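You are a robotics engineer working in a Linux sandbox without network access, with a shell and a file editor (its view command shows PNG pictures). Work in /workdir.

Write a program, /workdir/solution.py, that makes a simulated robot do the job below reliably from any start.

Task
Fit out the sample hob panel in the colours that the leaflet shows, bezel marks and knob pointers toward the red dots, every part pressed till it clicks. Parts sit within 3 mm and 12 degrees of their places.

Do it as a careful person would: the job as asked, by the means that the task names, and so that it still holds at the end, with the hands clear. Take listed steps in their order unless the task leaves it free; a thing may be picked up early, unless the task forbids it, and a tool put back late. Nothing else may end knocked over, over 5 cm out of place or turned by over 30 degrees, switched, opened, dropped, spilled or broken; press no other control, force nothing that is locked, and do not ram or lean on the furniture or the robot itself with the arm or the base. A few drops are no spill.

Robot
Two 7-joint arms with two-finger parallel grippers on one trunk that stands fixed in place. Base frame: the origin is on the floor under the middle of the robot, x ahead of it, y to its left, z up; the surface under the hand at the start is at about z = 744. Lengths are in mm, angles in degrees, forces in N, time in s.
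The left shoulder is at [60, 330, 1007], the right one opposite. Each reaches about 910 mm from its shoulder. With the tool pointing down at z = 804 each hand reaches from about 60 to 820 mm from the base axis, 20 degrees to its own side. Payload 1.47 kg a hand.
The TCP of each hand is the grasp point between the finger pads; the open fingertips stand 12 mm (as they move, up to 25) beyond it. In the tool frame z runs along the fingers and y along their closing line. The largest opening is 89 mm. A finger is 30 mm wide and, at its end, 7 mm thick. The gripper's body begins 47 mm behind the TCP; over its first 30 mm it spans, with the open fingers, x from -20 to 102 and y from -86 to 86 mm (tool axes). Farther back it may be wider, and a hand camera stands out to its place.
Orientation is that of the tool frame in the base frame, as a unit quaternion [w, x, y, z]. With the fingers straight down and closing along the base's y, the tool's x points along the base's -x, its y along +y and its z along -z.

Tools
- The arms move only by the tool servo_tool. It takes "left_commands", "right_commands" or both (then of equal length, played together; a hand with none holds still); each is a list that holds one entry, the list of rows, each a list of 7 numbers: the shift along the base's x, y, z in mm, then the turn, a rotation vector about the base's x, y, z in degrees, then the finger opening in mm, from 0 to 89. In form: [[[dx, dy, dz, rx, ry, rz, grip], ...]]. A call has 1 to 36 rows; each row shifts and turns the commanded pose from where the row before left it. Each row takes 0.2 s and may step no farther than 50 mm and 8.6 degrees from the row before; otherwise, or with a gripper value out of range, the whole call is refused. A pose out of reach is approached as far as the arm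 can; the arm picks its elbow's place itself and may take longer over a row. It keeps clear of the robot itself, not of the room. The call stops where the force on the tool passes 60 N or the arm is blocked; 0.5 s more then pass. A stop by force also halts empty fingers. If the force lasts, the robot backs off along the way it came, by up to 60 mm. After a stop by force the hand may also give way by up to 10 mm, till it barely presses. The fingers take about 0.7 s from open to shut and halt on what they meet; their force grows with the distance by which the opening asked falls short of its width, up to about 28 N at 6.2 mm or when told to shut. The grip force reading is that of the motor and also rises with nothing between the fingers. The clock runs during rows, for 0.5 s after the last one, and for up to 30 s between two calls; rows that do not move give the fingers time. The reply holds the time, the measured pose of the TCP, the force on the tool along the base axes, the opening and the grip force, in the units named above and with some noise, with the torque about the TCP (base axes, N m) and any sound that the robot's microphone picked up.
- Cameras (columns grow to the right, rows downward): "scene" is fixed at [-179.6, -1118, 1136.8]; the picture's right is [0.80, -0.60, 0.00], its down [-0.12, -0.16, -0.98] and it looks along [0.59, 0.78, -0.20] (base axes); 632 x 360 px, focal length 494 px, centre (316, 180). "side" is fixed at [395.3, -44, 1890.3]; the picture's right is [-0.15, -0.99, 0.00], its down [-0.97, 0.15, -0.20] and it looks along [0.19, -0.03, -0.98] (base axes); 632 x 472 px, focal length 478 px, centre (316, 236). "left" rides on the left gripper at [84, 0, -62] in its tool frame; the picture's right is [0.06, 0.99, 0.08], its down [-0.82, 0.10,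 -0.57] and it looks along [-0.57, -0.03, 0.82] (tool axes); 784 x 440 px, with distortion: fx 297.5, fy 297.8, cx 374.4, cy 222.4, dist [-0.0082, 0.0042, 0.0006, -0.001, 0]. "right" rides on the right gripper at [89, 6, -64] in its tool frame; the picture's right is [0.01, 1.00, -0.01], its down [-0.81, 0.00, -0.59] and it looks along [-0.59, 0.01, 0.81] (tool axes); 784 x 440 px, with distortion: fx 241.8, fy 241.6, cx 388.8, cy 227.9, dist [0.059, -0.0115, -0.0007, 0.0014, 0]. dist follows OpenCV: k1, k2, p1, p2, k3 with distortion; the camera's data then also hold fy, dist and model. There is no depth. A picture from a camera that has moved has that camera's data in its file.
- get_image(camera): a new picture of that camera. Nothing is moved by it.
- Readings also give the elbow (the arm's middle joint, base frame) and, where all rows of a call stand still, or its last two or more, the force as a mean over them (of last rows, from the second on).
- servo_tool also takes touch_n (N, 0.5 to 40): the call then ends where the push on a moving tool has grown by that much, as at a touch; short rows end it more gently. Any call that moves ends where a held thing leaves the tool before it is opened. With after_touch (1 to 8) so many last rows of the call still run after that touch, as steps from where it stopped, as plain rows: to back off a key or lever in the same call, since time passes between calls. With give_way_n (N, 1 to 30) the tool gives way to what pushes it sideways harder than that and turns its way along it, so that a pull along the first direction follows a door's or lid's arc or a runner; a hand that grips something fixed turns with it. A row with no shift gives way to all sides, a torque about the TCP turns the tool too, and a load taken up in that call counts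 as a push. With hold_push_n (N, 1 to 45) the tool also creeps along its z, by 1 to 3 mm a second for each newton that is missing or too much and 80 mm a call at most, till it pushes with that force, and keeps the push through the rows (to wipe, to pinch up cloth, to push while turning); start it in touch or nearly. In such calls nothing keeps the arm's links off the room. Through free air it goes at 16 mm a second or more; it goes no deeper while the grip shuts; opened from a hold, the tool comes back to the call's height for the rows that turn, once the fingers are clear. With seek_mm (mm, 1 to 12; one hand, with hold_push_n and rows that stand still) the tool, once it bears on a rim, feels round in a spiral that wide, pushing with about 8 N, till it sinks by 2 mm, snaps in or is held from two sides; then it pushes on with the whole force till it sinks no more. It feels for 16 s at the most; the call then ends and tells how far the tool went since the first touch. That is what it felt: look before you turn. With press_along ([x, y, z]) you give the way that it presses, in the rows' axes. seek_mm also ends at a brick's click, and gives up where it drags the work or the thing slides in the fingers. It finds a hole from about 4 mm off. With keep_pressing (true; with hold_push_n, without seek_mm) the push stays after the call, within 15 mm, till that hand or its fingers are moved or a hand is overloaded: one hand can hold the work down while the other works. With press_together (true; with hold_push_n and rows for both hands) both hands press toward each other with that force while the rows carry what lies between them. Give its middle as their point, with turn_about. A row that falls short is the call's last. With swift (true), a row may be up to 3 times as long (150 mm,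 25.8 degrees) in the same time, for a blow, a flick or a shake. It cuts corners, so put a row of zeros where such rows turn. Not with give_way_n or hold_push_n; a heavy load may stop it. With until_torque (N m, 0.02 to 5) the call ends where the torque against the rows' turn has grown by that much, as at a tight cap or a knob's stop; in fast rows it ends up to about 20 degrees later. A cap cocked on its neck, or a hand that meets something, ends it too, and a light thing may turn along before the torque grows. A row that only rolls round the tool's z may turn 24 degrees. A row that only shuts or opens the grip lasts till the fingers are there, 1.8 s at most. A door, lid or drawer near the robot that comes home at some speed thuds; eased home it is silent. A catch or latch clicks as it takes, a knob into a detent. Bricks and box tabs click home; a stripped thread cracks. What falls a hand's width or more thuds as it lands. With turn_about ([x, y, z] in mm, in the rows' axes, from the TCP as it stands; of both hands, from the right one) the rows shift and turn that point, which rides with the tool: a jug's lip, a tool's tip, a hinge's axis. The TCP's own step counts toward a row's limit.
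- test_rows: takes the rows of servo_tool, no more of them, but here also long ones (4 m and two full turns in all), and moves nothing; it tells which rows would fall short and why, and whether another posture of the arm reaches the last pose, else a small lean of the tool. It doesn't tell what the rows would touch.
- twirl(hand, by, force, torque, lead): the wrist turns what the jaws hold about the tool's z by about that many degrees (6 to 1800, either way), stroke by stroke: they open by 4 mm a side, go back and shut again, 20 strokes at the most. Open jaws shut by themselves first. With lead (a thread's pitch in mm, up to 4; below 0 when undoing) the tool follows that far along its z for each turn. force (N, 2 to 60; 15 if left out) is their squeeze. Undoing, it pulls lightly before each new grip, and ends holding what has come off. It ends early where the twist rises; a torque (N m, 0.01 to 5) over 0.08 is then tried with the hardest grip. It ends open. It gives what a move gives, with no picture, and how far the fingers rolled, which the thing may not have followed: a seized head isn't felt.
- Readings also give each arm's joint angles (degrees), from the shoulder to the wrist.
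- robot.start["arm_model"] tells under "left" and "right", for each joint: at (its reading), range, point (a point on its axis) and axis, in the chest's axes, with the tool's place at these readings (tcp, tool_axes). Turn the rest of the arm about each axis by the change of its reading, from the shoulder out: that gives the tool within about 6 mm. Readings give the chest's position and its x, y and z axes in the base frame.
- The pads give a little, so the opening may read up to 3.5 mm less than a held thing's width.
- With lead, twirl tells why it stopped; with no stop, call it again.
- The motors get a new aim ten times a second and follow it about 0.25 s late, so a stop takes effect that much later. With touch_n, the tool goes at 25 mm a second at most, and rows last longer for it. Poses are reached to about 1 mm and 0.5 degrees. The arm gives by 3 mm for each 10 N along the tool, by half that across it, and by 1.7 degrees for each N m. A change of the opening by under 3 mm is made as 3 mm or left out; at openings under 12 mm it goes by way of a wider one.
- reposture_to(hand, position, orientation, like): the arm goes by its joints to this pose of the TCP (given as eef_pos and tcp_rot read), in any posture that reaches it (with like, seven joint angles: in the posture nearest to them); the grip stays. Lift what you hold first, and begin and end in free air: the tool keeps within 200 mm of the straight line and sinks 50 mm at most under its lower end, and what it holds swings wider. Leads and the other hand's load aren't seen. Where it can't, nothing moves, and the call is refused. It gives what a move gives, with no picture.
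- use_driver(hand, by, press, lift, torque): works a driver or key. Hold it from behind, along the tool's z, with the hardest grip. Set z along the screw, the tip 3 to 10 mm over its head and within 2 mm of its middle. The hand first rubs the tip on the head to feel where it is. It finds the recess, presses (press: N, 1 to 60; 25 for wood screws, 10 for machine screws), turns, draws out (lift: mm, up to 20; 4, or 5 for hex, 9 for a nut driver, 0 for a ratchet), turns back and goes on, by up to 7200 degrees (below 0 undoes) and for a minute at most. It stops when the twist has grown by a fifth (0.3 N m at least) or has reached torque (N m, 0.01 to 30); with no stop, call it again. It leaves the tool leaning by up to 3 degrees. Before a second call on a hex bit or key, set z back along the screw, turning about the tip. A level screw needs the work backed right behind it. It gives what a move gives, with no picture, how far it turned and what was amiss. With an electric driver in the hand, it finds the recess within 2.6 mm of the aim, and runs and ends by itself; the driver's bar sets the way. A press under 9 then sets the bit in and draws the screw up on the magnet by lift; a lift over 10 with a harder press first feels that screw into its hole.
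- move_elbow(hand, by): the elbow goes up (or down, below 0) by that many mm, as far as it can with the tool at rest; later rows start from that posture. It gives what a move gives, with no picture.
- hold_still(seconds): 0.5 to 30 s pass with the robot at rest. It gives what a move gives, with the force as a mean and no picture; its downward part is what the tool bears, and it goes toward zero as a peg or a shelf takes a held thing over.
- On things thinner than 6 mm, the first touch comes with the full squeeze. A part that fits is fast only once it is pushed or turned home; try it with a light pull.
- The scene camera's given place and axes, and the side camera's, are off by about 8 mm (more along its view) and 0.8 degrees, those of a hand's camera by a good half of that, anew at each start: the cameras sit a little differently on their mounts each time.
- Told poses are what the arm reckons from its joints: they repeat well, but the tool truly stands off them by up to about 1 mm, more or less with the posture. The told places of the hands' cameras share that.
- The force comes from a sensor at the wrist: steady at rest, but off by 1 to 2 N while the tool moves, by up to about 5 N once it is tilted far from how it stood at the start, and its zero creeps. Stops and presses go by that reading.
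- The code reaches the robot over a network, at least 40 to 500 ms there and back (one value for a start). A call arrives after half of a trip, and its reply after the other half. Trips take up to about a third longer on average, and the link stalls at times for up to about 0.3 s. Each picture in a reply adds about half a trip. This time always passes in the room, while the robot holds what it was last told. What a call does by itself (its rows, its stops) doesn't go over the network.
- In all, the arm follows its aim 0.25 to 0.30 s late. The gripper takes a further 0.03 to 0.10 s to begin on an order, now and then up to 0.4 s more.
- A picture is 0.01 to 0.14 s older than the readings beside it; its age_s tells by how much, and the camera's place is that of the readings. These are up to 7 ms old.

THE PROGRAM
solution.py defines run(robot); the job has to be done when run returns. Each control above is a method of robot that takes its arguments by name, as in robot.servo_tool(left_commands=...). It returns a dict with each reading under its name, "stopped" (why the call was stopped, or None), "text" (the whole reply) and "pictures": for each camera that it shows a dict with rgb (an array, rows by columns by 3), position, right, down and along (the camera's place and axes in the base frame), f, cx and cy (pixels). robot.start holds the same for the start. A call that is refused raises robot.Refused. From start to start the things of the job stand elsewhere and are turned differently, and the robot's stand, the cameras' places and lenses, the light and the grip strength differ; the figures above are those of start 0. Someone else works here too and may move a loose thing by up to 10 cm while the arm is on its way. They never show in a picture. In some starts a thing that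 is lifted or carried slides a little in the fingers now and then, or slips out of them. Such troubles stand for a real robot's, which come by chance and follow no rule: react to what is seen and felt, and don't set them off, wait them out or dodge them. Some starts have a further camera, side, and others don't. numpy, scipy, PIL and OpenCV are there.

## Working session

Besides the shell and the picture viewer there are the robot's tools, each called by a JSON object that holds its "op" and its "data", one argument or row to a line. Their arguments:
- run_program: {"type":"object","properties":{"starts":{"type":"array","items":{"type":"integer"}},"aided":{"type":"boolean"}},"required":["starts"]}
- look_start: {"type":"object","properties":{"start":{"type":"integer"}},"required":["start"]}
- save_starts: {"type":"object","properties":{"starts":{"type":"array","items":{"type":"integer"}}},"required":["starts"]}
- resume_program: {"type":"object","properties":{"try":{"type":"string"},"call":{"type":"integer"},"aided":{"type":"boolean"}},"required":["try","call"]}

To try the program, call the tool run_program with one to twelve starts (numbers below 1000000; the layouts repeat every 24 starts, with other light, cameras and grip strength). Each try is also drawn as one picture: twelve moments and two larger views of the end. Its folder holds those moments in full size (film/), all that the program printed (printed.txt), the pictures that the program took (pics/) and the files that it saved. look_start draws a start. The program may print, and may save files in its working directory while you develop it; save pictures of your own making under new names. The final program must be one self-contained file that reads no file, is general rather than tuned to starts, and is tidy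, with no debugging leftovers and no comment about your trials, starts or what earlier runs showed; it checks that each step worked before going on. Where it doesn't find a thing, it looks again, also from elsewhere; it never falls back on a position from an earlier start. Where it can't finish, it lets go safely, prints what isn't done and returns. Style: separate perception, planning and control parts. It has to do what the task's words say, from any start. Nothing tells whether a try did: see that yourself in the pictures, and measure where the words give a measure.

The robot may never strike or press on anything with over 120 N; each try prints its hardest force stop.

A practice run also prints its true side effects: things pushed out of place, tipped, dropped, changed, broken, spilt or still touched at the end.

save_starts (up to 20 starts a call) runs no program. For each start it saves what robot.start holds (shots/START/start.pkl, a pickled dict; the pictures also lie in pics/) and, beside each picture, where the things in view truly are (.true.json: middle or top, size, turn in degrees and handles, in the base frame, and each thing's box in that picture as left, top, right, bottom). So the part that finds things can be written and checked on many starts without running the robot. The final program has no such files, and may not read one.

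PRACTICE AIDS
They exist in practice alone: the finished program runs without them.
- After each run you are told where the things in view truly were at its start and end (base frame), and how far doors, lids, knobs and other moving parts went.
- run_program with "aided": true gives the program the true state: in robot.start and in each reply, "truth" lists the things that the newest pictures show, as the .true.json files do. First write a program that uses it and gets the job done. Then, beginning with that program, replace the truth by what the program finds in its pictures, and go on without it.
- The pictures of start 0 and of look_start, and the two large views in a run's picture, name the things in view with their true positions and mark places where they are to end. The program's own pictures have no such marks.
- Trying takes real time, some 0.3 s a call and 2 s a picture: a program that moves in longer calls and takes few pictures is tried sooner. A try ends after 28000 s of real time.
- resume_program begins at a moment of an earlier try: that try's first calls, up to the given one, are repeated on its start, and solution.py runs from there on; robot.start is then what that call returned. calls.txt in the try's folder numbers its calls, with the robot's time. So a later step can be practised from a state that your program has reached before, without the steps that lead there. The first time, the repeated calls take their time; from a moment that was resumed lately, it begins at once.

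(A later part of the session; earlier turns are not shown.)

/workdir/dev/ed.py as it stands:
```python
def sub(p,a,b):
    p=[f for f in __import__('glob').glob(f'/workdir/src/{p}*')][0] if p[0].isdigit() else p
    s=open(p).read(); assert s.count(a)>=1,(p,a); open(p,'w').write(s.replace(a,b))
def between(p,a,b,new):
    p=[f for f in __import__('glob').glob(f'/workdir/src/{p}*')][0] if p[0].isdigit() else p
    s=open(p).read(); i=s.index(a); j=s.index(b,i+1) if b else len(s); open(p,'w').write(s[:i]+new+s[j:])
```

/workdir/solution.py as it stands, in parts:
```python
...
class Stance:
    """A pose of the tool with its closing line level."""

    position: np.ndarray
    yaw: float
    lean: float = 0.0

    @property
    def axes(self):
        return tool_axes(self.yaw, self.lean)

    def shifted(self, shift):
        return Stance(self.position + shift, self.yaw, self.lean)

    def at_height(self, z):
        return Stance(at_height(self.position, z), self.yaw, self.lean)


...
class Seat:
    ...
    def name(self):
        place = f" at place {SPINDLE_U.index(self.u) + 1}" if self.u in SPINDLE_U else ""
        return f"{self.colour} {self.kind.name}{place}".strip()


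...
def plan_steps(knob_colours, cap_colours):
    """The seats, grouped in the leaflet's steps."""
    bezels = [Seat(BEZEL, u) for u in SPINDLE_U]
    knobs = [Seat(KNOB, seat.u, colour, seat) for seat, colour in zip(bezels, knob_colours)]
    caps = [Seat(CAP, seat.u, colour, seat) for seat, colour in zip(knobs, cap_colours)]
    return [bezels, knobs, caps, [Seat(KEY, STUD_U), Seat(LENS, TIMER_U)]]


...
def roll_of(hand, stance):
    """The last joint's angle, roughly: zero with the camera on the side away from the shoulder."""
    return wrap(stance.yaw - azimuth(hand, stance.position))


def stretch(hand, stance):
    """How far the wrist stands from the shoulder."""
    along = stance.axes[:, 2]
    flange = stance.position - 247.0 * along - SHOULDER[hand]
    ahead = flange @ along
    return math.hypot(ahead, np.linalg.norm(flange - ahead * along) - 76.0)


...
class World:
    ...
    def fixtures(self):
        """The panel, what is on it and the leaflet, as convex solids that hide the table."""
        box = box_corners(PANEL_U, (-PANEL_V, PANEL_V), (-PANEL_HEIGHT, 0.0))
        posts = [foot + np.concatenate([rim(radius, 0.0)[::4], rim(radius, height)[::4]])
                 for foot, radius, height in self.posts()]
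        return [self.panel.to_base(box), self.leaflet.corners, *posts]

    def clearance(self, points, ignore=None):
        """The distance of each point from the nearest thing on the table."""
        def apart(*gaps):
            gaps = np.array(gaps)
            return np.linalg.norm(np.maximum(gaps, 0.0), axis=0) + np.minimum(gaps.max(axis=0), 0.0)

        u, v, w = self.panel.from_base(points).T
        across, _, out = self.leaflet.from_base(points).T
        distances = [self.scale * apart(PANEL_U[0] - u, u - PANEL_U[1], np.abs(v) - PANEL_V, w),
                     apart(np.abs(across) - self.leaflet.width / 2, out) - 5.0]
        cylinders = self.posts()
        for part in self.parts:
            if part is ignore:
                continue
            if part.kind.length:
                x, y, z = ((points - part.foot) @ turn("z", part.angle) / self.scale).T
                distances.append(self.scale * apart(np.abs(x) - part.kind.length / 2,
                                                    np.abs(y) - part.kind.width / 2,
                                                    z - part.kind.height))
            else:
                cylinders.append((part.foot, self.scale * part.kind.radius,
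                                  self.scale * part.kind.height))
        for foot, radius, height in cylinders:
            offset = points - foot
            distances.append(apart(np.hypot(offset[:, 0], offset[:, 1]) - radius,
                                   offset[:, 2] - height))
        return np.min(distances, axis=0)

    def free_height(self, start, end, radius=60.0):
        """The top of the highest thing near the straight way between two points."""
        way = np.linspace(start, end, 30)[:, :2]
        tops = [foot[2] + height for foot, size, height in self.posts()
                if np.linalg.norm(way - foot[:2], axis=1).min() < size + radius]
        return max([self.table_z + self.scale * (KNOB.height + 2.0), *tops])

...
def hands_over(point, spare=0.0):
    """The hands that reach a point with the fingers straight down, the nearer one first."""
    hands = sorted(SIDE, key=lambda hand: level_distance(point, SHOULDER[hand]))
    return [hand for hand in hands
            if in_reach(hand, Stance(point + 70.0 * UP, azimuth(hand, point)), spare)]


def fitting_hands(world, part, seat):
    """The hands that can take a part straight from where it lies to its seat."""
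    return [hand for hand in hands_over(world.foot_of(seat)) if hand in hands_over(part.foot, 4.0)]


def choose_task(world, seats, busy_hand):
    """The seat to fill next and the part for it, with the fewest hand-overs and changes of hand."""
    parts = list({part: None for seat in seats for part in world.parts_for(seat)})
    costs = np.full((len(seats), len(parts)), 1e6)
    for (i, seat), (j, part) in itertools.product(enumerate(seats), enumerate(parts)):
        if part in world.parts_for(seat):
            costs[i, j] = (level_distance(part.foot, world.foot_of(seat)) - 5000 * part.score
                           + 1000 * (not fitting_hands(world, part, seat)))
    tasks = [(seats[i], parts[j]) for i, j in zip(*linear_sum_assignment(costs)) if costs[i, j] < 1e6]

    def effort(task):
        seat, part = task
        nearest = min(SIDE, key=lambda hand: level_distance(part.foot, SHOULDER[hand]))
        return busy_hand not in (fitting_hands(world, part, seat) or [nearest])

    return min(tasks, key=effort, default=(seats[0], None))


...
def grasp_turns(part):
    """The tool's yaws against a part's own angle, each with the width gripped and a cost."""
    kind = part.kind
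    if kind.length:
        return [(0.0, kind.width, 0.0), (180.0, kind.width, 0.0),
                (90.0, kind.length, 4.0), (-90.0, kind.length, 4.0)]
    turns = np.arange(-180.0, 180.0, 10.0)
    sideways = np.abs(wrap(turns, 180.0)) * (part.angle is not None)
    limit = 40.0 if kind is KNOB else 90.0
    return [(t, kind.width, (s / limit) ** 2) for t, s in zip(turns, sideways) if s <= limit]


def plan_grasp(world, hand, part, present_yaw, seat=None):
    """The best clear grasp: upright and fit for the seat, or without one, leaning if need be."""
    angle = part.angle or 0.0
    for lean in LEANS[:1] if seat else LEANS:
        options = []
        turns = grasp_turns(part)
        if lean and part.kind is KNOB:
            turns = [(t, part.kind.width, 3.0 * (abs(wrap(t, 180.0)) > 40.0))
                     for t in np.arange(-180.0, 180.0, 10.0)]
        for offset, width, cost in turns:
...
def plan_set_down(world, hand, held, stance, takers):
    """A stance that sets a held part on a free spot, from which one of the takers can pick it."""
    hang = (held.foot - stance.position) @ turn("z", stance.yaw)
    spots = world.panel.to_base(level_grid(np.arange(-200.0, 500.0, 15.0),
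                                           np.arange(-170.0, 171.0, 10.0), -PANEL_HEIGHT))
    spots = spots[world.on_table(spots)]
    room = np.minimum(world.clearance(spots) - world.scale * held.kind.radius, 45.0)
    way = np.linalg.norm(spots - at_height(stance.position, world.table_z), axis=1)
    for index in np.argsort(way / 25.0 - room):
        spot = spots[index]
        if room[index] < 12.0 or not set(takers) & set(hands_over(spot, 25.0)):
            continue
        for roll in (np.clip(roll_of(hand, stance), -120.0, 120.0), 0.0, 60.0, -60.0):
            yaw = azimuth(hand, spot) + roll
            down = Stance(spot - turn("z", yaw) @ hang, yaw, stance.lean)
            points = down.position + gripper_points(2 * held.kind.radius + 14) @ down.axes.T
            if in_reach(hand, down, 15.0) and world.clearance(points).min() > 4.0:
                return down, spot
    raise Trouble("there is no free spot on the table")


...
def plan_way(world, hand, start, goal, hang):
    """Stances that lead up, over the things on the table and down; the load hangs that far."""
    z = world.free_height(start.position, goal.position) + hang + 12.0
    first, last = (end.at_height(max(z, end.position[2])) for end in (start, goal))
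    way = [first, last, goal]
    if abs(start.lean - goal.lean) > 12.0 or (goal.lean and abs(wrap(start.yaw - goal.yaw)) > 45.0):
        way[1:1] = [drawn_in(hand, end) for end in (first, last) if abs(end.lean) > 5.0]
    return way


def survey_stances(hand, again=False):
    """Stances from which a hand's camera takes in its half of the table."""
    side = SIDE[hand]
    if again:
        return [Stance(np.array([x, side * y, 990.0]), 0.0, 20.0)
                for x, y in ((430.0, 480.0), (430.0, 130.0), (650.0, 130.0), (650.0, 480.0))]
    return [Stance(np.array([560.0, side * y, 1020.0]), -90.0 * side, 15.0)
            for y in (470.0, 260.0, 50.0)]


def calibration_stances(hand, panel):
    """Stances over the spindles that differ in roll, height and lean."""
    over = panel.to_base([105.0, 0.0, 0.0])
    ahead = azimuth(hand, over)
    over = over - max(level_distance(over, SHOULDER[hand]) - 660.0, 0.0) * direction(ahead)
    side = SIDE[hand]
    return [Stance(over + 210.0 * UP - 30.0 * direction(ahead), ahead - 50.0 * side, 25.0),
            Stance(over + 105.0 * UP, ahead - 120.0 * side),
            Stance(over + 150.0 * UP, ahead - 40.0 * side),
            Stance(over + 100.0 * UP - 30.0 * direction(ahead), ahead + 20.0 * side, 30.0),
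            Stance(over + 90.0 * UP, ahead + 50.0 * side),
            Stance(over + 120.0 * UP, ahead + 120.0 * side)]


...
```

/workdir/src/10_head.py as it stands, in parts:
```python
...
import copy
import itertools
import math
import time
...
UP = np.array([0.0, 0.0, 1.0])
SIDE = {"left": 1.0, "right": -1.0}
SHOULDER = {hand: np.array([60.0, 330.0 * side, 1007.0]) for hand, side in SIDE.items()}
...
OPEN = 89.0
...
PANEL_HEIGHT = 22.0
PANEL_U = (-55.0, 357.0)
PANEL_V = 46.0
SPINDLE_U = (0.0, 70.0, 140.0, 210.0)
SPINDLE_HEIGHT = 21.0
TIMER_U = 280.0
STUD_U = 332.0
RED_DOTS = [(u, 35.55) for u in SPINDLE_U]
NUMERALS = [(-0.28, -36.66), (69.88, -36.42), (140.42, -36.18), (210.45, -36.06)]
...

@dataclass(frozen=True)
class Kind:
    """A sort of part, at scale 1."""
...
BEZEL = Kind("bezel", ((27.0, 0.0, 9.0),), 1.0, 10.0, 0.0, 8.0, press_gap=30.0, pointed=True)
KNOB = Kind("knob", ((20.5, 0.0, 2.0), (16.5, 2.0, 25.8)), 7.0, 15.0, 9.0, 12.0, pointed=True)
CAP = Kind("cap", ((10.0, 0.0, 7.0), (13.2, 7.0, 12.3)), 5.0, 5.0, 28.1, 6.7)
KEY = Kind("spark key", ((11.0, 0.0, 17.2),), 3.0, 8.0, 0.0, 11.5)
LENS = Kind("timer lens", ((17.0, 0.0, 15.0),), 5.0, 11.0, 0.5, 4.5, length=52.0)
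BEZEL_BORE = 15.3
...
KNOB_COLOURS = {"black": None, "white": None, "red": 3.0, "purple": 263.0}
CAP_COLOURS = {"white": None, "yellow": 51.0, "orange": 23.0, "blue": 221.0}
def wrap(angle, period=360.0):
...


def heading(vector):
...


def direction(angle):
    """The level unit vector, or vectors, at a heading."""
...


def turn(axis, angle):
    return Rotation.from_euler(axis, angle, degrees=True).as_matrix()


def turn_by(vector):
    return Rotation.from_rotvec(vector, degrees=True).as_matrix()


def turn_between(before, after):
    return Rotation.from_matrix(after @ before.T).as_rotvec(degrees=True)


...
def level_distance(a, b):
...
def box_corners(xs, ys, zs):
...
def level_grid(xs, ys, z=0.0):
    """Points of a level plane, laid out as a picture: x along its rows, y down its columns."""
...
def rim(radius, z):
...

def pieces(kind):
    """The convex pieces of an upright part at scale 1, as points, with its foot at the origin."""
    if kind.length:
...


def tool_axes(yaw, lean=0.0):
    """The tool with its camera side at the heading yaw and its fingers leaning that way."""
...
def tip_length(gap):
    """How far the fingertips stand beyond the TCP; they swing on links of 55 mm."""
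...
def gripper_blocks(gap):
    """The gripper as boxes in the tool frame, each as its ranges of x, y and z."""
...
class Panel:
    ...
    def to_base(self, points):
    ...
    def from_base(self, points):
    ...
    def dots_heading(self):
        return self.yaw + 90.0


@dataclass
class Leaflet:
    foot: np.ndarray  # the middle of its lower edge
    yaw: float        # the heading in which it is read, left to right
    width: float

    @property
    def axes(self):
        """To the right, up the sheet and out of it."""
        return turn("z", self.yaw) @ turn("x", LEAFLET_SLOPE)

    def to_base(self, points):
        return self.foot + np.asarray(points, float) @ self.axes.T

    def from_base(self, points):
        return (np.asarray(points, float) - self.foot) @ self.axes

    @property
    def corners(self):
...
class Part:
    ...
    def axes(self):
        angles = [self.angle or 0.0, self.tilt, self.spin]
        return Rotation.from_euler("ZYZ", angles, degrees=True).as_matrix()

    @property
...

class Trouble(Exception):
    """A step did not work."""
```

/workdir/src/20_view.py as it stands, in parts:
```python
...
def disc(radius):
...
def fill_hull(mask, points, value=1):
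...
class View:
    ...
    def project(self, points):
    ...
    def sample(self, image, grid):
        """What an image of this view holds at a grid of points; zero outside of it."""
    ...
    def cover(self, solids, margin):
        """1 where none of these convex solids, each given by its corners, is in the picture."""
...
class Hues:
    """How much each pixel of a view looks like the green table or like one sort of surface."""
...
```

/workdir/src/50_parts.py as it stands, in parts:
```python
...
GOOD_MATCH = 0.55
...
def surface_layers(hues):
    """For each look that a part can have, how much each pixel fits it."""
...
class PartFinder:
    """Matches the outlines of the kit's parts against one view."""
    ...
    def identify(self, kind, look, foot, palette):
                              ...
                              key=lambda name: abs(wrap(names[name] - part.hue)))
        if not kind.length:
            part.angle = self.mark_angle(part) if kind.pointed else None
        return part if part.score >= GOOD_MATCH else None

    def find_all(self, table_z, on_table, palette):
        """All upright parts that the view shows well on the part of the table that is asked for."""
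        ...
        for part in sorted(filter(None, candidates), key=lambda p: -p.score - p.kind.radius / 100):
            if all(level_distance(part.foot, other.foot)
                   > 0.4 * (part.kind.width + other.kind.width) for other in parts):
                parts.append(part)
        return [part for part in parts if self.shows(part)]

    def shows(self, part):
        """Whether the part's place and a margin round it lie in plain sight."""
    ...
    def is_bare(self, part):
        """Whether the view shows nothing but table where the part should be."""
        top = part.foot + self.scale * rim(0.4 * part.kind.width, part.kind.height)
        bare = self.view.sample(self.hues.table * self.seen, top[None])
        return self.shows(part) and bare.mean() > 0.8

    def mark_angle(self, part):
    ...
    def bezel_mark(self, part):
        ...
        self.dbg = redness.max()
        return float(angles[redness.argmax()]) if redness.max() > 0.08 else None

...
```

```bash
cd /workdir && python3 - <<'E'
exec(open('dev/ed.py').read())
sub('50','redness.max() > 0.08','redness.max() > 0.035')
sub('50','''        if not kind.length:
            part.angle = self.mark_angle(part) if kind.pointed else None
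        return part if part.score >= GOOD_MATCH else None
''','''        return part if part.score >= GOOD_MATCH else None
''')
sub('50','''        return [part for part in parts if self.shows(part)]
''','''        return [replace(part, angle=self.mark_angle(part)) if part.kind.pointed else part
                for part in parts if self.shows(part)]
''')
sub('50','''        top = part.foot + self.scale * rim(0.4 * part.kind.width, part.kind.height)
        bare = self.view.sample(self.hues.table * self.seen, top[None])
        return self.shows(part) and bare.mean() > 0.8
''','''        inside = part.middle(self.scale) + 0.8 * part.shape(self.scale)
        bare = self.view.sample(self.hues.table * self.seen, inside)
        return self.shows(part) and bare.mean() > 0.85
''')
E
cat > src/55_stray.py <<'E'
# ---- A part that was dropped, and may lie anywhere and on any side --------------------


class StrayFinder:
    """Looks for one part in several views, by the pixels that have its look and nothing explains."""

    def __init__(self, views, world, wanted):
        self.views, self.world, self.wanted = views, world, wanted
        self.evidence = [self._evidence(view) for view in views]

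    def _evidence(self, view):
        """1 where a pixel speaks for the part, -1 where against it, 0 where it can't tell."""
        hues, look = Hues(view), self.wanted.look
        layer = surface_layers(hues)["ringed" if self.wanted.kind is KEY else look]
        seen = hues.seen * view.cover(self.world.lookalikes(look), 3)
        if look == "grey":
            off_plate = view.cover([self.world.panel.plate], 2)
            layer = np.where(off_plate, layer, layer * self._outlined(view, hues, seen))
        return np.float32((2 * layer - 1) * seen)

    def _outlined(self, view, hues, seen):
        """What stands out from the grey plate by its edges alone."""
        level = cv2.GaussianBlur(hues.level, (0, 0), 0.8)
        edges = np.hypot(*np.gradient(level)) > 0.016
        plain = (hues.grey > 0.8) & (seen > 0) & (view.cover([self.world.panel.plate], 0) == 0)
        edges = np.uint8(edges) & cv2.erode(np.uint8(plain), disc(4))
        pixels_a_mm = view.focal[0] / (view.position - self.world.panel.origin)[2]
        return cv2.dilate(cv2.morphologyEx(edges, cv2.MORPH_CLOSE, disc(9 * pixels_a_mm)), disc(0))

    def places(self, centre, reach):
        """Where, within reach of a point, the views agree on something of the part's size."""
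        step, world = 2.0, self.world
        span = np.arange(-reach, reach, step)
        spot = np.float32(disc(0.8 * world.scale * self.wanted.kind.width / 2 / step))
        found = []
        for height in np.arange(10.0, 75.0, 10.0):
            grid = at_height(centre, world.table_z + height) + level_grid(span, span)
            votes = np.array([view.sample(evidence, grid)
                              for view, evidence in zip(self.views, self.evidence)])
            votes = votes.sum(axis=0) / (np.abs(votes).sum(axis=0) + 1.0)
            votes = cv2.filter2D(np.maximum(votes, 0.0), -1, spot / spot.sum())
            peaks = (votes == cv2.dilate(votes, disc(20 / step))) & (votes > 0.1)
            found += [(vote, point) for vote, point in zip(votes[peaks], grid[peaks])
                      if world.on_table(point)
                      and (height < 30.0 or world.clearance(point[None])[0] < 25.0)]
        places = []
        for _, point in sorted(found, key=lambda item: -item[0]):
            if all(level_distance(point, other) > 35.0 for other in places):
                places.append(point)
        return places

    def _silhouette(self, view, corner, size, middle, shape, axis):
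        mask = np.zeros((size, size), np.uint8)
        if self.wanted.kind is BEZEL:
            # Its mirror-like wall can't be told from the table, so only one face counts.
            face = np.split(shape[0], 2)[int(axis @ (view.position - middle) > 0)] + middle
            bore = face + (face.mean(axis=0) - face) * (1 - BEZEL_BORE / BEZEL.radius)
            fill_hull(mask, view.project(face) - corner)
            fill_hull(mask, view.project(bore) - corner, 0)
        else:
            for piece in view.project(middle + shape):
                fill_hull(mask, piece - corner)
        return mask

    def pose(self, place):
        """The part near a place, in the pose whose silhouettes fit the views best."""
        scale, table_z, size = self.world.scale, self.world.table_z, 181
        corners = [np.round(view.project(place)) - size // 2 for view in self.views]
        crops = [cv2.warpAffine(evidence, np.column_stack([np.eye(2), -corner]), (size, size))
                 for evidence, corner in zip(self.evidence, corners)]
        area = sum(np.pi * (view.focal[0] * scale * self.wanted.kind.width / 2
                            / np.linalg.norm(view.position - place)) ** 2 for view in self.views)

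        def posed(x):
            return replace(self.wanted, angle=4 * x[3], tilt=4 * x[4], spin=4 * x[5])

        def misfit(x):
            part, middle = posed(x), place + x[:3]
            shape, axis = part.shape(scale), part.axes[:, 2]
            total = sum((crop * self._silhouette(view, corner, size, middle, shape, axis)).sum()
                        for view, crop, corner in zip(self.views, crops, corners))
            sunk = max(table_z - 1.0 - middle[2] - shape[..., 2].min(), 0.0)
            return 0.02 * sunk - total / area

        def improve(x, free, step, tries):
            simplex = x[:free] + step * np.vstack([np.zeros(free), np.eye(free)])
            fit = minimize(lambda y: misfit(np.append(y, x[free:])), x[:free], method="Nelder-Mead",
                           options={"initial_simplex": simplex, "maxfev": tries})
            return np.append(fit.x, x[free:])

        is_round = not self.wanted.kind.length
        seeds = itertools.product(range(0, 360, 45), (10, 60, 95, 170), (0,) if is_round else (0, 90))
        fits = [improve(np.array([0, 0, 0, *seed]) / 4, 3, 5.0, 30) for seed in seeds]
        for count, step in ((8, 4.0), (3, 1.5)):
            fits = [improve(x, 6 - is_round, step, 150) for x in sorted(fits, key=misfit)[:count]]
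        best = min(fits, key=misfit)
        part = posed(best)
        angle, tilt, spin = Rotation.from_matrix(part.axes).as_euler("ZYZ", degrees=True)
        foot = place + best[:3] + part.shape(scale)[..., 2].min() * UP
        if foot[2] < table_z + 6.0:
            foot[2] = table_z
        if tilt < 14.0 or tilt > 166.0:
            angle, tilt, spin = heading(part.axes[:, 0]), 180.0 * (tilt > 90.0), 0.0
        return replace(part, foot=foot, angle=angle, tilt=tilt, spin=spin, score=-misfit(best))


E
cat > src/58_world.py <<'E'
# ---- What is known of the table -------------------------------------------------------


@dataclass(eq=False)
class Seat:
    kind: Kind
    u: float
    colour: str = ""
    under: "Seat" = None  # the seat whose part has to be fitted first
    filled: bool = False
    clicked: bool = False
    troubles: int = 0

    @property
    def name(self):
        place = f" at place {SPINDLE_U.index(self.u) + 1}" if self.u in SPINDLE_U else ""
        return f"{self.colour} {self.kind.name}{place}".strip()


def overlap(a, b):
    return level_distance(a.foot, b.foot) < 0.4 * (a.kind.width + b.kind.width)


@dataclass
class World:
    panel: Panel
    leaflet: Leaflet
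    parts: list = field(default_factory=list)  # the loose ones
    seats: list = field(default_factory=list)
    palette: dict = field(default_factory=lambda: {KNOB: dict(KNOB_COLOURS), CAP: dict(CAP_COLOURS)})

    @property
    def scale(self):
        return self.panel.scale

    @property
    def table_z(self):
        return self.panel.table_z

    def seated(self, seat):
        """A seat's part as it is to end."""
        angle = self.panel.yaw if seat.kind.length else self.panel.dots_heading
        return Part(seat.kind, self.panel.to_base([seat.u, 0.0, seat.kind.seat_height]), seat.colour,
                    angle)

    def parts_for(self, seat):
        return [part for part in self.parts if (part.kind, part.colour) == (seat.kind, seat.colour)]

    def things(self):
        """The loose and the fitted parts."""
        return self.parts + [self.seated(seat) for seat in self.seats if seat.filled]

    def on_table(self, points):
        """Which points lie on the work table, in front of the leaflet or beside it."""
        along, behind, _ = np.moveaxis((points - self.leaflet.foot) @ turn("z", self.leaflet.yaw),
                                       -1, 0)
        beside = np.abs(along) > self.leaflet.width / 2
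        return ((behind < np.where(beside, 120.0, 0.0)) & (points[..., 0] > 270.0)
                & (np.linalg.norm((points - self.panel.middle)[..., :2], axis=-1) < 680.0))

    def solids(self, parts):
        """These parts' convex pieces, each by a few of its points."""
        return [part.middle(self.scale) + piece[::len(piece) // 24 or 1]
                for part in parts for piece in part.shape(self.scale)]

    def fixtures(self):
        """The panel, what is on it and the leaflet, as convex solids that hide the table."""
        fitted = [self.seated(seat) for seat in self.seats if seat.filled]
        return [self.panel.body, self.leaflet.corners, *self.solids(fitted)]

    def lookalikes(self, look):
        """The known things that have a look, as convex solids."""
        solids = self.solids([part for part in self.things() if part.look == look])
        return [self.leaflet.corners, *solids, *(self.panel.black_pieces if look == "dim" else [])]

    def clearance(self, points, ignore=None):
        """The distance of each point from the nearest thing on the table."""
        def apart(*gaps):
            gaps = np.array(gaps)
            return np.linalg.norm(np.maximum(gaps, 0.0), axis=0) + np.minimum(gaps.max(axis=0), 0.0)

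        u, v, w = self.panel.from_base(points).T
        distances = [apart(PANEL_U[0] - u, u - PANEL_U[1], np.abs(v) - PANEL_V, w),
                     apart(np.abs(u - TIMER_U) - TIMER_FRAME[0], np.abs(v) - TIMER_FRAME[1],
                           w - TIMER_FRAME[2]),
                     *(apart(np.hypot(u - at, v) - radius, w - top) for at, radius, top in POSTS)]
        for part in self.things():
            if part is not ignore and level_distance(part.foot, points[0]) < np.ptp(points) + 150.0:
                x, y, z = ((points - part.middle(self.scale)) @ part.axes / self.scale).T
                sides = ([np.abs(x) - part.kind.length / 2, np.abs(y) - part.kind.width / 2]
                         if part.kind.length else [np.hypot(x, y) - part.kind.radius])
                distances.append(apart(*sides, np.abs(z) - part.kind.height / 2))
        across, _, out = self.leaflet.from_base(points).T
        return np.minimum(self.scale * np.min(distances, axis=0),
                          apart(np.abs(across) - self.leaflet.width / 2, out) - 5.0)

    def free_height(self, start, end, radius=60.0):
        """The top of the highest thing near the straight way between two points."""
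        way = np.linspace(start, end, 40)
        u, v, _ = self.panel.from_base(way).T
        tops = [self.table_z + self.scale * KNOB.height]
        if np.any((u > PANEL_U[0] - radius) & (u < PANEL_U[1] + radius)
                  & (np.abs(v) < PANEL_V + radius)):
            tops.append(self.panel.origin[2] + self.scale * SPINDLE_HEIGHT)
        for part in self.things():
            if np.linalg.norm((way - part.foot)[:, :2], axis=1).min() < part.kind.radius + radius:
                tops.append(2 * part.middle(self.scale)[2] - part.foot[2])
        return max(tops)

    def observe(self, view):
        """Takes in what a view shows of the upright loose parts, and returns the parts seen."""
        finder = PartFinder(view, self.scale, self.fixtures())
        seen = finder.find_all(self.table_z, self.on_table, self.palette)
        kept = []
        for old in self.parts:
            rivals = [new for new in seen if overlap(new, old)]
            if rivals and (old.tilt or all(new.name != old.name and new.score < old.score
                                           for new in rivals)):
                seen = [new for new in seen if new not in rivals]
                kept.append(old)
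            elif not rivals and not finder.is_bare(old):
                kept.append(old)
        self.parts = kept + seen
        return seen

    def learn_hues(self):
        """Names the yellow and the orange cap by comparing them, and keeps their hues."""
        caps = [part for part in self.parts if part.kind is CAP and part.look == "warm"]
        caps = sorted(sorted(caps, key=lambda cap: -cap.score)[:2], key=lambda cap: wrap(cap.hue))
        if len(caps) == 2 and wrap(caps[1].hue - caps[0].hue) > 15.0:
            for cap, colour in zip(caps, ("orange", "yellow")):
                cap.colour, self.palette[CAP][colour] = colour, cap.hue

    def forget(self, part):
        self.parts = [other for other in self.parts
                      if other is not part and not (overlap(other, part) and other.look == part.look)]

    def add(self, part):
        self.forget(part)
        self.parts.append(part)


E
cat > src/60_plan.py <<'E'
# ======================================================================================
# Planning
# ======================================================================================

ARM_REACH = 632.0   # from the shoulder to the wrist, short of the full stretch
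WRIST = (76.0, 247.0)  # how far it stands off the tool's axis and behind the TCP
MAX_ROLL = 150.0    # of the last joint, short of its end
LEANS = (0.0, 15.0, 25.0, 35.0, 45.0, 55.0, 62.0)
CAMERA = np.array([88.0, 0.0, -63.0])  # roughly, in the tool frame


@dataclass
class Stance:
    """A pose of the tool with its closing line level."""

    position: np.ndarray
    yaw: float
    lean: float = 0.0

    @property
    def axes(self):
        return tool_axes(self.yaw, self.lean)

    def shifted(self, shift):
        return Stance(self.position + shift, self.yaw, self.lean)

    def at_height(self, z):
        return Stance(at_height(self.position, z), self.yaw, self.lean)


@dataclass
class Grasp:
    """How a part is taken: by what width, and with the tool how turned and shifted against it."""

    twist: float
    lean: float
    width: float
    margin: float     # on each side of it while the fingers are open
    tip_height: float  # over its foot
    ahead: float      # of its middle, toward the camera's side

    def stance(self, part):
        yaw = wrap((part.angle or 0.0) + self.twist)
        edge = -14.0 * np.sign(self.lean)
        lowest = part.foot + self.tip_height * UP + self.ahead * direction(yaw)
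        lowest = lowest + edge * (1.0 if part.tipped else 0.2) * direction(yaw)
        return Stance(lowest - tool_axes(yaw, self.lean) @ [edge, 0.0, tip_length(self.width)], yaw,
                      self.lean)

    @property
    def opening(self):
        return self.width + 2 * self.margin


class Load:
    """A part as it sits in a gripper."""

    def __init__(self, part, scale, stance):
        self.part = part
        self.middle = (part.middle(scale) - stance.position) @ stance.axes * [1.0, 0.0, 1.0]
        self.points = np.vstack(part.shape(scale)) @ stance.axes + self.middle
        self.axis = part.axes[:, 2] @ stance.axes
        self.twist = stance.yaw - (part.angle or 0.0)
        if part.kind.length:
            self.twist -= wrap(self.twist, 90.0)

    def hang(self, axes):
        """From the TCP to the part's foot, with the tool turned like this."""
        return at_height(axes @ self.middle, (self.points @ axes[2]).min())

    def tilt(self, lean):
        return math.degrees(math.acos(np.clip(tool_axes(0.0, lean)[2] @ self.axis, -1.0, 1.0)))


def plan_steps(knob_colours, cap_colours):
    """The seats, grouped in the leaflet's steps."""
    bezels = [Seat(BEZEL, u) for u in SPINDLE_U]
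    knobs = [Seat(KNOB, seat.u, colour, seat) for seat, colour in zip(bezels, knob_colours)]
    caps = [Seat(CAP, seat.u, colour, seat) for seat, colour in zip(knobs, cap_colours)]
    return [bezels, knobs, caps, [Seat(KEY, STUD_U), Seat(LENS, TIMER_U)]]


# ---- What the arms reach ---------------------------------------------------------------


def other_hand(hand):
    return "left" if hand == "right" else "right"


def nearest_hands(point):
    return sorted(SIDE, key=lambda hand: level_distance(point, SHOULDER[hand]))


def azimuth(hand, point):
    return heading(np.asarray(point)[:2] - SHOULDER[hand][:2])


def roll_of(hand, stance):
    """The last joint's angle, roughly: zero with the camera on the side away from the shoulder."""
    return wrap(stance.yaw - azimuth(hand, stance.position))


def stretch(hand, stance):
    """How far the wrist stands from the shoulder."""
    along = stance.axes[:, 2]
    flange = stance.position - WRIST[1] * along - SHOULDER[hand]
    ahead = flange @ along
    return math.hypot(ahead, np.linalg.norm(flange - ahead * along) - WRIST[0])


def in_reach(hand, stance, spare=0.0):
    return (200.0 < stretch(hand, stance) < ARM_REACH - spare
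            and abs(roll_of(hand, stance)) <= MAX_ROLL
            and SIDE[hand] * stance.position[1] > -270.0)


def hands_over(point, spare=0.0):
    """The hands that reach a point with the fingers straight down, the nearer one first."""
    return [hand for hand in nearest_hands(point)
            if in_reach(hand, Stance(point + 70.0 * UP, azimuth(hand, point)), spare)]


def gripper_points(hand, stance, gap):
    """Points on the outside of the fingers, the gripper, its camera and the wrist."""
    points = [box_corners(np.linspace(*xs, 7), ys, np.linspace(*zs, 3))
              for xs, ys, zs in gripper_blocks(gap)]
    points.append(box_corners((-25.0, 38.0), (-60.0, 0.0, 60.0), (-47.0,)))
    points.append(box_corners((-40.0, 40.0), (-45.0, 0.0, 45.0), (-80.0, -150.0, -WRIST[1])))
    points.append(box_corners((60.0, 85.0, 112.0), (-35.0, 0.0, 35.0), (-47.0, -110.0)))
    if abs(roll_of(hand, stance)) < 70.0:
        points.append(box_corners((-WRIST[0] - 45.0,), (-45.0, 0.0, 45.0), (-215.0, -280.0)))
    return stance.position + np.concatenate(points) @ stance.axes.T


def parking(hand):
    return Stance(np.array([480.0, 610.0 * SIDE[hand], 940.0]), 0.0)


def drawn_in(hand, stance):
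    """The stance moved to a distance from the shoulder at which it can rise and lean freely."""
    distance = level_distance(stance.position, SHOULDER[hand])
    shift = np.clip(distance, 450.0, 620.0) - distance
    return stance.shifted(shift * direction(azimuth(hand, stance.position)))


def plan_way(world, hand, start, goal, hang):
    """Stances that lead up, over the things on the table and down; the load hangs that far."""
    corners = [start, goal]
    if abs(start.lean - goal.lean) > 12.0 or (goal.lean and abs(wrap(start.yaw - goal.yaw)) > 45.0):
        corners[1:1] = [drawn_in(hand, end) for end in corners if abs(end.lean) > 5.0]
    z = hang + 14.0 + max(world.free_height(a.position, b.position)
                          for a, b in zip(corners, corners[1:]))
    return [corner.at_height(max(z, corner.position[2])) for corner in corners] + [goal]


# ---- Which part goes where, and how it is held ------------------------------------------


def fitting_hands(world, part, seat):
    """The hands that can take a part straight from where it lies to its seat."""
    if part.tilt or part.foot[2] > world.table_z + 1.0:
        return []
    return [hand for hand in hands_over(world.seated(seat).foot) if hand in hands_over(part.foot, 4.0)]


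def choose_task(world, seats, busy_hand):
    """The seat to fill next and the part for it, with the fewest hand-overs and changes of hand."""
    parts = list({part: None for seat in seats for part in world.parts_for(seat)})
    costs = np.full((len(seats), len(parts)), 1e6)
    for (i, seat), (j, part) in itertools.product(enumerate(seats), enumerate(parts)):
        if part in world.parts_for(seat):
            costs[i, j] = (level_distance(part.foot, world.seated(seat).foot) - 5000 * part.score
                           + 1000 * (not fitting_hands(world, part, seat)))
    tasks = [(seats[i], parts[j]) for i, j in zip(*linear_sum_assignment(costs)) if costs[i, j] < 1e6]

    def rank(task):
        seat, part = task
        lies_well = not part.tilt and part.foot[2] < world.table_z + 1.0
        hands = fitting_hands(world, part, seat) or nearest_hands(part.foot)[:1]
        return seat.troubles // 3, lies_well, busy_hand not in hands

    return min(tasks, key=rank, default=(seats[0], None))


def seat_yaw(world, hand, seat, twist):
    """The easiest yaw of the tool that has a part, held with this twist, right on its seat."""
    part = world.seated(seat)
    if part.kind.length:
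        twists = [twist, twist + 180.0]
    elif part.kind.pointed:
        twists = [twist]
    else:
        twists = np.array([0.0, 15.0, -15.0, 180.0, 165.0, -165.0]) + 90.0 * (part.kind is KEY)
    ahead = azimuth(hand, part.foot)
    return min((part.angle + twist for twist in twists), key=lambda yaw: abs(wrap(yaw - ahead)))


def grasp_twists(part):
    """The tool's yaws against a part's own angle, each with the width gripped and a cost."""
    kind = part.kind
    for twist in np.arange(-180.0, 180.0, 90.0 if kind.length and not part.tipped else 10.0):
        sideways = abs(wrap(twist, 180.0))
        if part.tipped:
            width = np.ptp(part.shape(1.0) @ direction(part.angle + twist + 90.0))
            steep = math.sin(math.radians(part.tilt))
            yield twist, width, width / 2 + steep * (sideways / 4 + 8.0 * (abs(twist) > 90.0))
        elif kind.length:
            yield twist, kind.length if sideways else kind.width, sideways / 20.0
        elif part.tilt:
            yield twist, kind.foot_width, 0.0
        elif kind is KNOB:
            yield twist, kind.width, min(sideways / 40.0, 1.0) ** 2 + 15.0 * (sideways > 40.0)
        else:
            yield twist, kind.width, 0.0


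def tip_heights(part, lean):
    """How high over a part's foot the fingertips may go, the best first, at scale 1."""
    if part.tipped:
        half = -part.shape(1.0)[..., 2].min()
        return [max(half - depth + 0.24 * min(lean, 0.0), 1.5) for depth in (8.0, 4.0)]
    if part.tilt:
        return [{KNOB: 16.0, KEY: 9.2, CAP: 6.2}.get(part.kind, part.kind.grip_height)]
    return [(4.5 if part.kind is KNOB else 2.0) if lean else part.kind.grip_height]


def plan_grasp(world, hand, part, present_yaw, seat=None):
    """The best clear grasp: upright and fit for the seat, or without one, leaning if need be."""
    leans = LEANS[:1] if seat else (-15.0,) * (75.0 < part.tilt < 130.0) + LEANS
    for least_room, lean in itertools.product((1.0,) if seat else (1.0, -1.5), leans):
        options = []
        for (twist, width, cost), (rank, height), ahead in itertools.product(
                grasp_twists(part), enumerate(tip_heights(part, lean)), (0.0, 6.0, -6.0)):
            skirt = 2.0 * (part.kind is KNOB and not part.tilt) + 3.0 * bool(part.tilt)
            grasp = Grasp(twist, lean, world.scale * width, 6.0 + skirt, world.scale * height, ahead)
            stance = grasp.stance(part)
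            rolls = [roll_of(hand, stance)]
            if seat:
                goal = Stance(world.seated(seat).foot, seat_yaw(world, hand, seat, twist))
                rolls.append(roll_of(hand, goal))
            if (abs(rolls[-1]) > MAX_ROLL or (seat and cost > 10.0) or (lean > 0 and ahead > 0)
                    or not in_reach(hand, stance) or not in_reach(hand, stance.shifted(60.0 * UP))):
                continue
            cost += sum((roll / 110.0) ** 4 for roll in rolls) + abs(rolls[0] - rolls[-1]) / 300.0
            cost += min(abs(wrap(stance.yaw - present_yaw)), 30.0) / 30.0 + 3.0 * rank
            cost += abs(ahead - 6.0 * (part.tipped and part.tilt > 50.0 and abs(twist) < 90.0)) / 2.5
            options += [(cost, grasp), (cost + 2.5, replace(grasp, margin=3.5 + skirt / 2))]
        best_cost, best = math.inf, None
        for cost, grasp in sorted(options, key=lambda option: option[0]):
            if cost < best_cost:
                room = grasp_room(world, hand, part, grasp)
                cost += 12.0 / max(room - least_room + 1.0, 1e-6)
                if room > least_room and cost < best_cost:
                    best_cost, best = cost, grasp
        if best:
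            return best
    return None


def grasp_room(world, hand, part, grasp):
    """How near the gripper comes to anything else while it closes on a part."""
    stance = grasp.stance(part)
    points = np.vstack([gripper_points(hand, stance, gap) for gap in (grasp.opening, grasp.width)])
    return world.clearance(points, ignore=part).min() if points[:, 2].min() > world.table_z else -9.0


def plan_set_down(world, hand, load, stance, takers):
    """A stance that sets a load, as upright as it will go, where one of the takers can pick it."""
    lean = min((stance.lean, *LEANS), key=lambda lean: round(load.tilt(lean) / 4))
    if load.tilt(lean) > 50.0:
        lean = stance.lean
    spots = world.panel.to_base(level_grid(np.arange(-200.0, 500.0, 15.0),
                                           np.arange(-170.0, 171.0, 10.0), -PANEL_HEIGHT))
    spots = spots[world.on_table(spots)]
    room = np.minimum(world.clearance(spots) - world.scale * load.part.kind.radius, 45.0)
    way = np.linalg.norm(spots - at_height(stance.position, world.table_z), axis=1)
    rolls = sorted((-110.0, -75.0, -40.0, 0.0, 40.0, 75.0, 110.0),
                   key=lambda roll: abs(roll - roll_of(hand, stance)))
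    if 50.0 < load.tilt(lean) < 130.0:
        rolls.sort(key=lambda roll: abs(wrap(roll - load.twist)))
    elif lean - stance.lean > 35.0:
        rolls = [roll for roll in rolls if abs(roll) > 70.0]
    for index in np.argsort(way / 25.0 - room):
        spot = spots[index]
        if room[index] < 12.0 or not set(takers) & set(hands_over(spot, 25.0)):
            continue
        for roll in rolls:
            yaw = azimuth(hand, spot) + roll
            down = Stance(spot - load.hang(tool_axes(yaw, lean)), yaw, lean)
            tip = 15.0 * abs(down.axes[2, 0]) - tip_length(load.part.kind.width) * down.axes[2, 2]
            down = down.at_height(max(down.position[2], world.table_z + tip))
            points = gripper_points(hand, down, 2 * load.part.kind.radius + 14)
            if (in_reach(hand, down, 15.0) and world.clearance(points).min() > 6.0
                    and points[:, 2].min() > world.table_z - 1.0):
                return down
    raise Trouble("there is no free spot on the table")


def beside_seat(world, hand, start, over):
    """The stance from which a load crosses onto the panel by the shortest way, if it is one."""
    u, v, _ = world.panel.from_base(start.position) - world.panel.from_base(over.position)
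    aside = math.copysign(world.scale * (PANEL_V + 45.0), v) * direction(world.panel.dots_heading)
    worth_it = abs(u) > 0.6 * abs(v) and abs(v) > PANEL_V
    return [over.shifted(aside)] if worth_it and in_reach(hand, over.shifted(aside), 8.0) else []


def meeting_stance(world, hand):
    """Where a hand points level at the other one, to pass a part to it or take one."""
    return Stance(np.array([470.0, 40.0 * SIDE[hand], world.table_z + 190.0]), -90.0 * SIDE[hand], 90.0)


# ---- Where to look from ------------------------------------------------------------------


def survey_stances(hand, again=False):
    """Stances from which a hand's camera takes in its half of the table."""
    side = SIDE[hand]
    if again:
        return [Stance(np.array([x, side * y, 990.0]), 0.0, 20.0)
                for x, y in ((430.0, 520.0), (430.0, 130.0), (650.0, 130.0), (650.0, 520.0))]
    return [Stance(np.array([560.0, side * y, 1020.0]), -90.0 * side, 15.0)
            for y in (470.0, 260.0, 50.0)]


def calibration_stances(hand, panel, rise=0.0):
    """Stances over the spindles that differ in roll, height and lean."""
    over = panel.to_base([105.0, 0.0, rise])
    ahead = azimuth(hand, over)
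    over = over - max(level_distance(over, SHOULDER[hand]) - 650.0, 0.0) * direction(ahead)
    side = SIDE[hand]
    return [Stance(over + 210.0 * UP - 30.0 * direction(ahead), ahead - 50.0 * side, 25.0),
            Stance(over + 105.0 * UP, ahead - 120.0 * side),
            Stance(over + 150.0 * UP, ahead - 40.0 * side),
            Stance(over + 100.0 * UP - 30.0 * direction(ahead), ahead + 20.0 * side, 30.0),
            Stance(over + 90.0 * UP, ahead + 50.0 * side),
            Stance(over + 120.0 * UP, ahead + 120.0 * side)]


def aimed_stances(world, hand, point, distance, leans):
    """Free stances with a point in plain sight of the camera, each with its line of sight."""
    floor = world.free_height(point, point, 130.0) + 15.0
    for yaw, lean, slant in itertools.product(range(-180, 180, 15), leans, (18, 26, 34)):
        axes = tool_axes(yaw, lean)
        sight = axes @ [-math.sin(math.radians(slant)), 0.0, math.cos(math.radians(slant))]
        stance = Stance(point - distance * sight - axes @ CAMERA, yaw, lean)
        if in_reach(hand, stance, 8.0) and stretch(hand, stance) > 260.0:
            points = gripper_points(hand, stance, OPEN)
            if points[:, 2].min() > floor and world.clearance(points).min() > 18.0:
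                yield stance, sight


def reading_stances(world):
    """Hands and stances that show the leaflet's chart, the clearest first."""
    options = []
    for hand, distance in itertools.product(SIDE, (150.0, 175.0, 210.0, 260.0)):
        aimed = [(-sight @ world.leaflet.axes[:, 2] / distance - abs(stance.lean) * 2e-5, hand, stance)
                 for stance, sight in aimed_stances(world, hand, world.leaflet.chart, distance,
                                                    (-30, -15, 0, 35, 50))]
        options += sorted(aimed, key=lambda option: -option[0])[:1]
    return [option[1:] for option in sorted(options, key=lambda option: -option[0])]


def viewing_stances(world, hand, point, distance):
    """Up to three stances that show a point from sides as different as can be."""
    options = [(stance, sight)
               for stance, sight in aimed_stances(world, hand, point, distance, (0, 20, 45))
               if sight[2] < -0.75]
    chosen = [max(options, key=lambda option: option[1][2])] if options else []
    for _ in range(2 * len(chosen)):
        chosen.append(min(options, key=lambda option: option[0].lean / 300.0
                          + max(option[1] @ sight for _, sight in chosen)))
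    return sorted((stance for stance, _ in chosen), key=lambda stance: roll_of(hand, stance))


E
python3 - <<'E'
exec(open('/workdir/dev/ed.py').read())
sub('10','''STUD_U = 332.0
''','''TIMER_FRAME = (30.0, 20.0, 4.5)  # half its length, half its width, its height
STUD_U = 332.0
BOSSES = [(u, 15.0, 8.0) for u in SPINDLE_U] + [(STUD_U, 4.0, 11.0)]  # u, radius, height
POSTS = BOSSES + [(u, 3.0, SPINDLE_HEIGHT) for u in SPINDLE_U]
''')
sub('10','''        return self.yaw + 90.0

''','''        return self.yaw + 90.0

    @property
    def body(self):
        return self.to_base(box_corners(PANEL_U, (-PANEL_V, PANEL_V), (-PANEL_HEIGHT, 0.0)))

    @property
    def plate(self):
        return self.body[1::2]

    @property
    def black_pieces(self):
        """Its walls, its bosses and its timer, each by its corners."""
        edges = self.body.reshape(4, 2, 3)
        walls = [np.vstack(edges[[a, b]]) for a, b in ((0, 1), (1, 3), (3, 2), (2, 0))]
        bosses = [np.vstack([rim(radius, 0.0), rim(radius, top)])[::3] + [u, 0.0, 0.0]
                  for u, radius, top in BOSSES]
        timer = box_corners((-1.0, 1.0), (-1.0, 1.0), (0.0, 1.0)) * TIMER_FRAME + [TIMER_U, 0.0, 0.0]
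        return walls + [self.to_base(points) for points in (*bosses, timer)]

''')
sub('58',' and level_distance(part.foot, points[0]) < np.ptp(points) + 150.0','')
sub('50','''            if all(level_distance(part.foot, other.foot)
                   > 0.4 * (part.kind.width + other.kind.width) for other in parts):
''','''            if not any(overlap(part, other) for other in parts):
''')
between('58','def overlap','@dataclass\nclass World','')
sub('10','class Trouble','''def overlap(a, b):
    """Whether two parts are too near each other to be both there."""
    return level_distance(a.foot, b.foot) < 0.4 * (a.kind.width + b.kind.width)


class Trouble''')
sub('10','def pieces(kind)','@functools.lru_cache(maxsize=None)\ndef pieces(kind)')
sub('10','import itertools\n','import functools\nimport itertools\n')
between('10','def turn(axis','def turn_by','''def turn(axis, angle):
    """The matrix of a turn about the base's "x", "y" or "z"."""
    first, second = {"x": (1, 2), "y": (2, 0), "z": (0, 1)}[axis]
    matrix = np.eye(3)
    matrix[first, first] = matrix[second, second] = math.cos(math.radians(angle))
    matrix[second, first] = math.sin(math.radians(angle))
    matrix[first, second] = -matrix[second, first]
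    return matrix


''')
sub('10','''        angles = [self.angle or 0.0, self.tilt, self.spin]
        return Rotation.from_euler("ZYZ", angles, degrees=True).as_matrix()
''','''        return turn("z", self.angle or 0.0) @ turn("y", self.tilt) @ turn("z", self.spin)
''')
E
```

```text
(no output)
```

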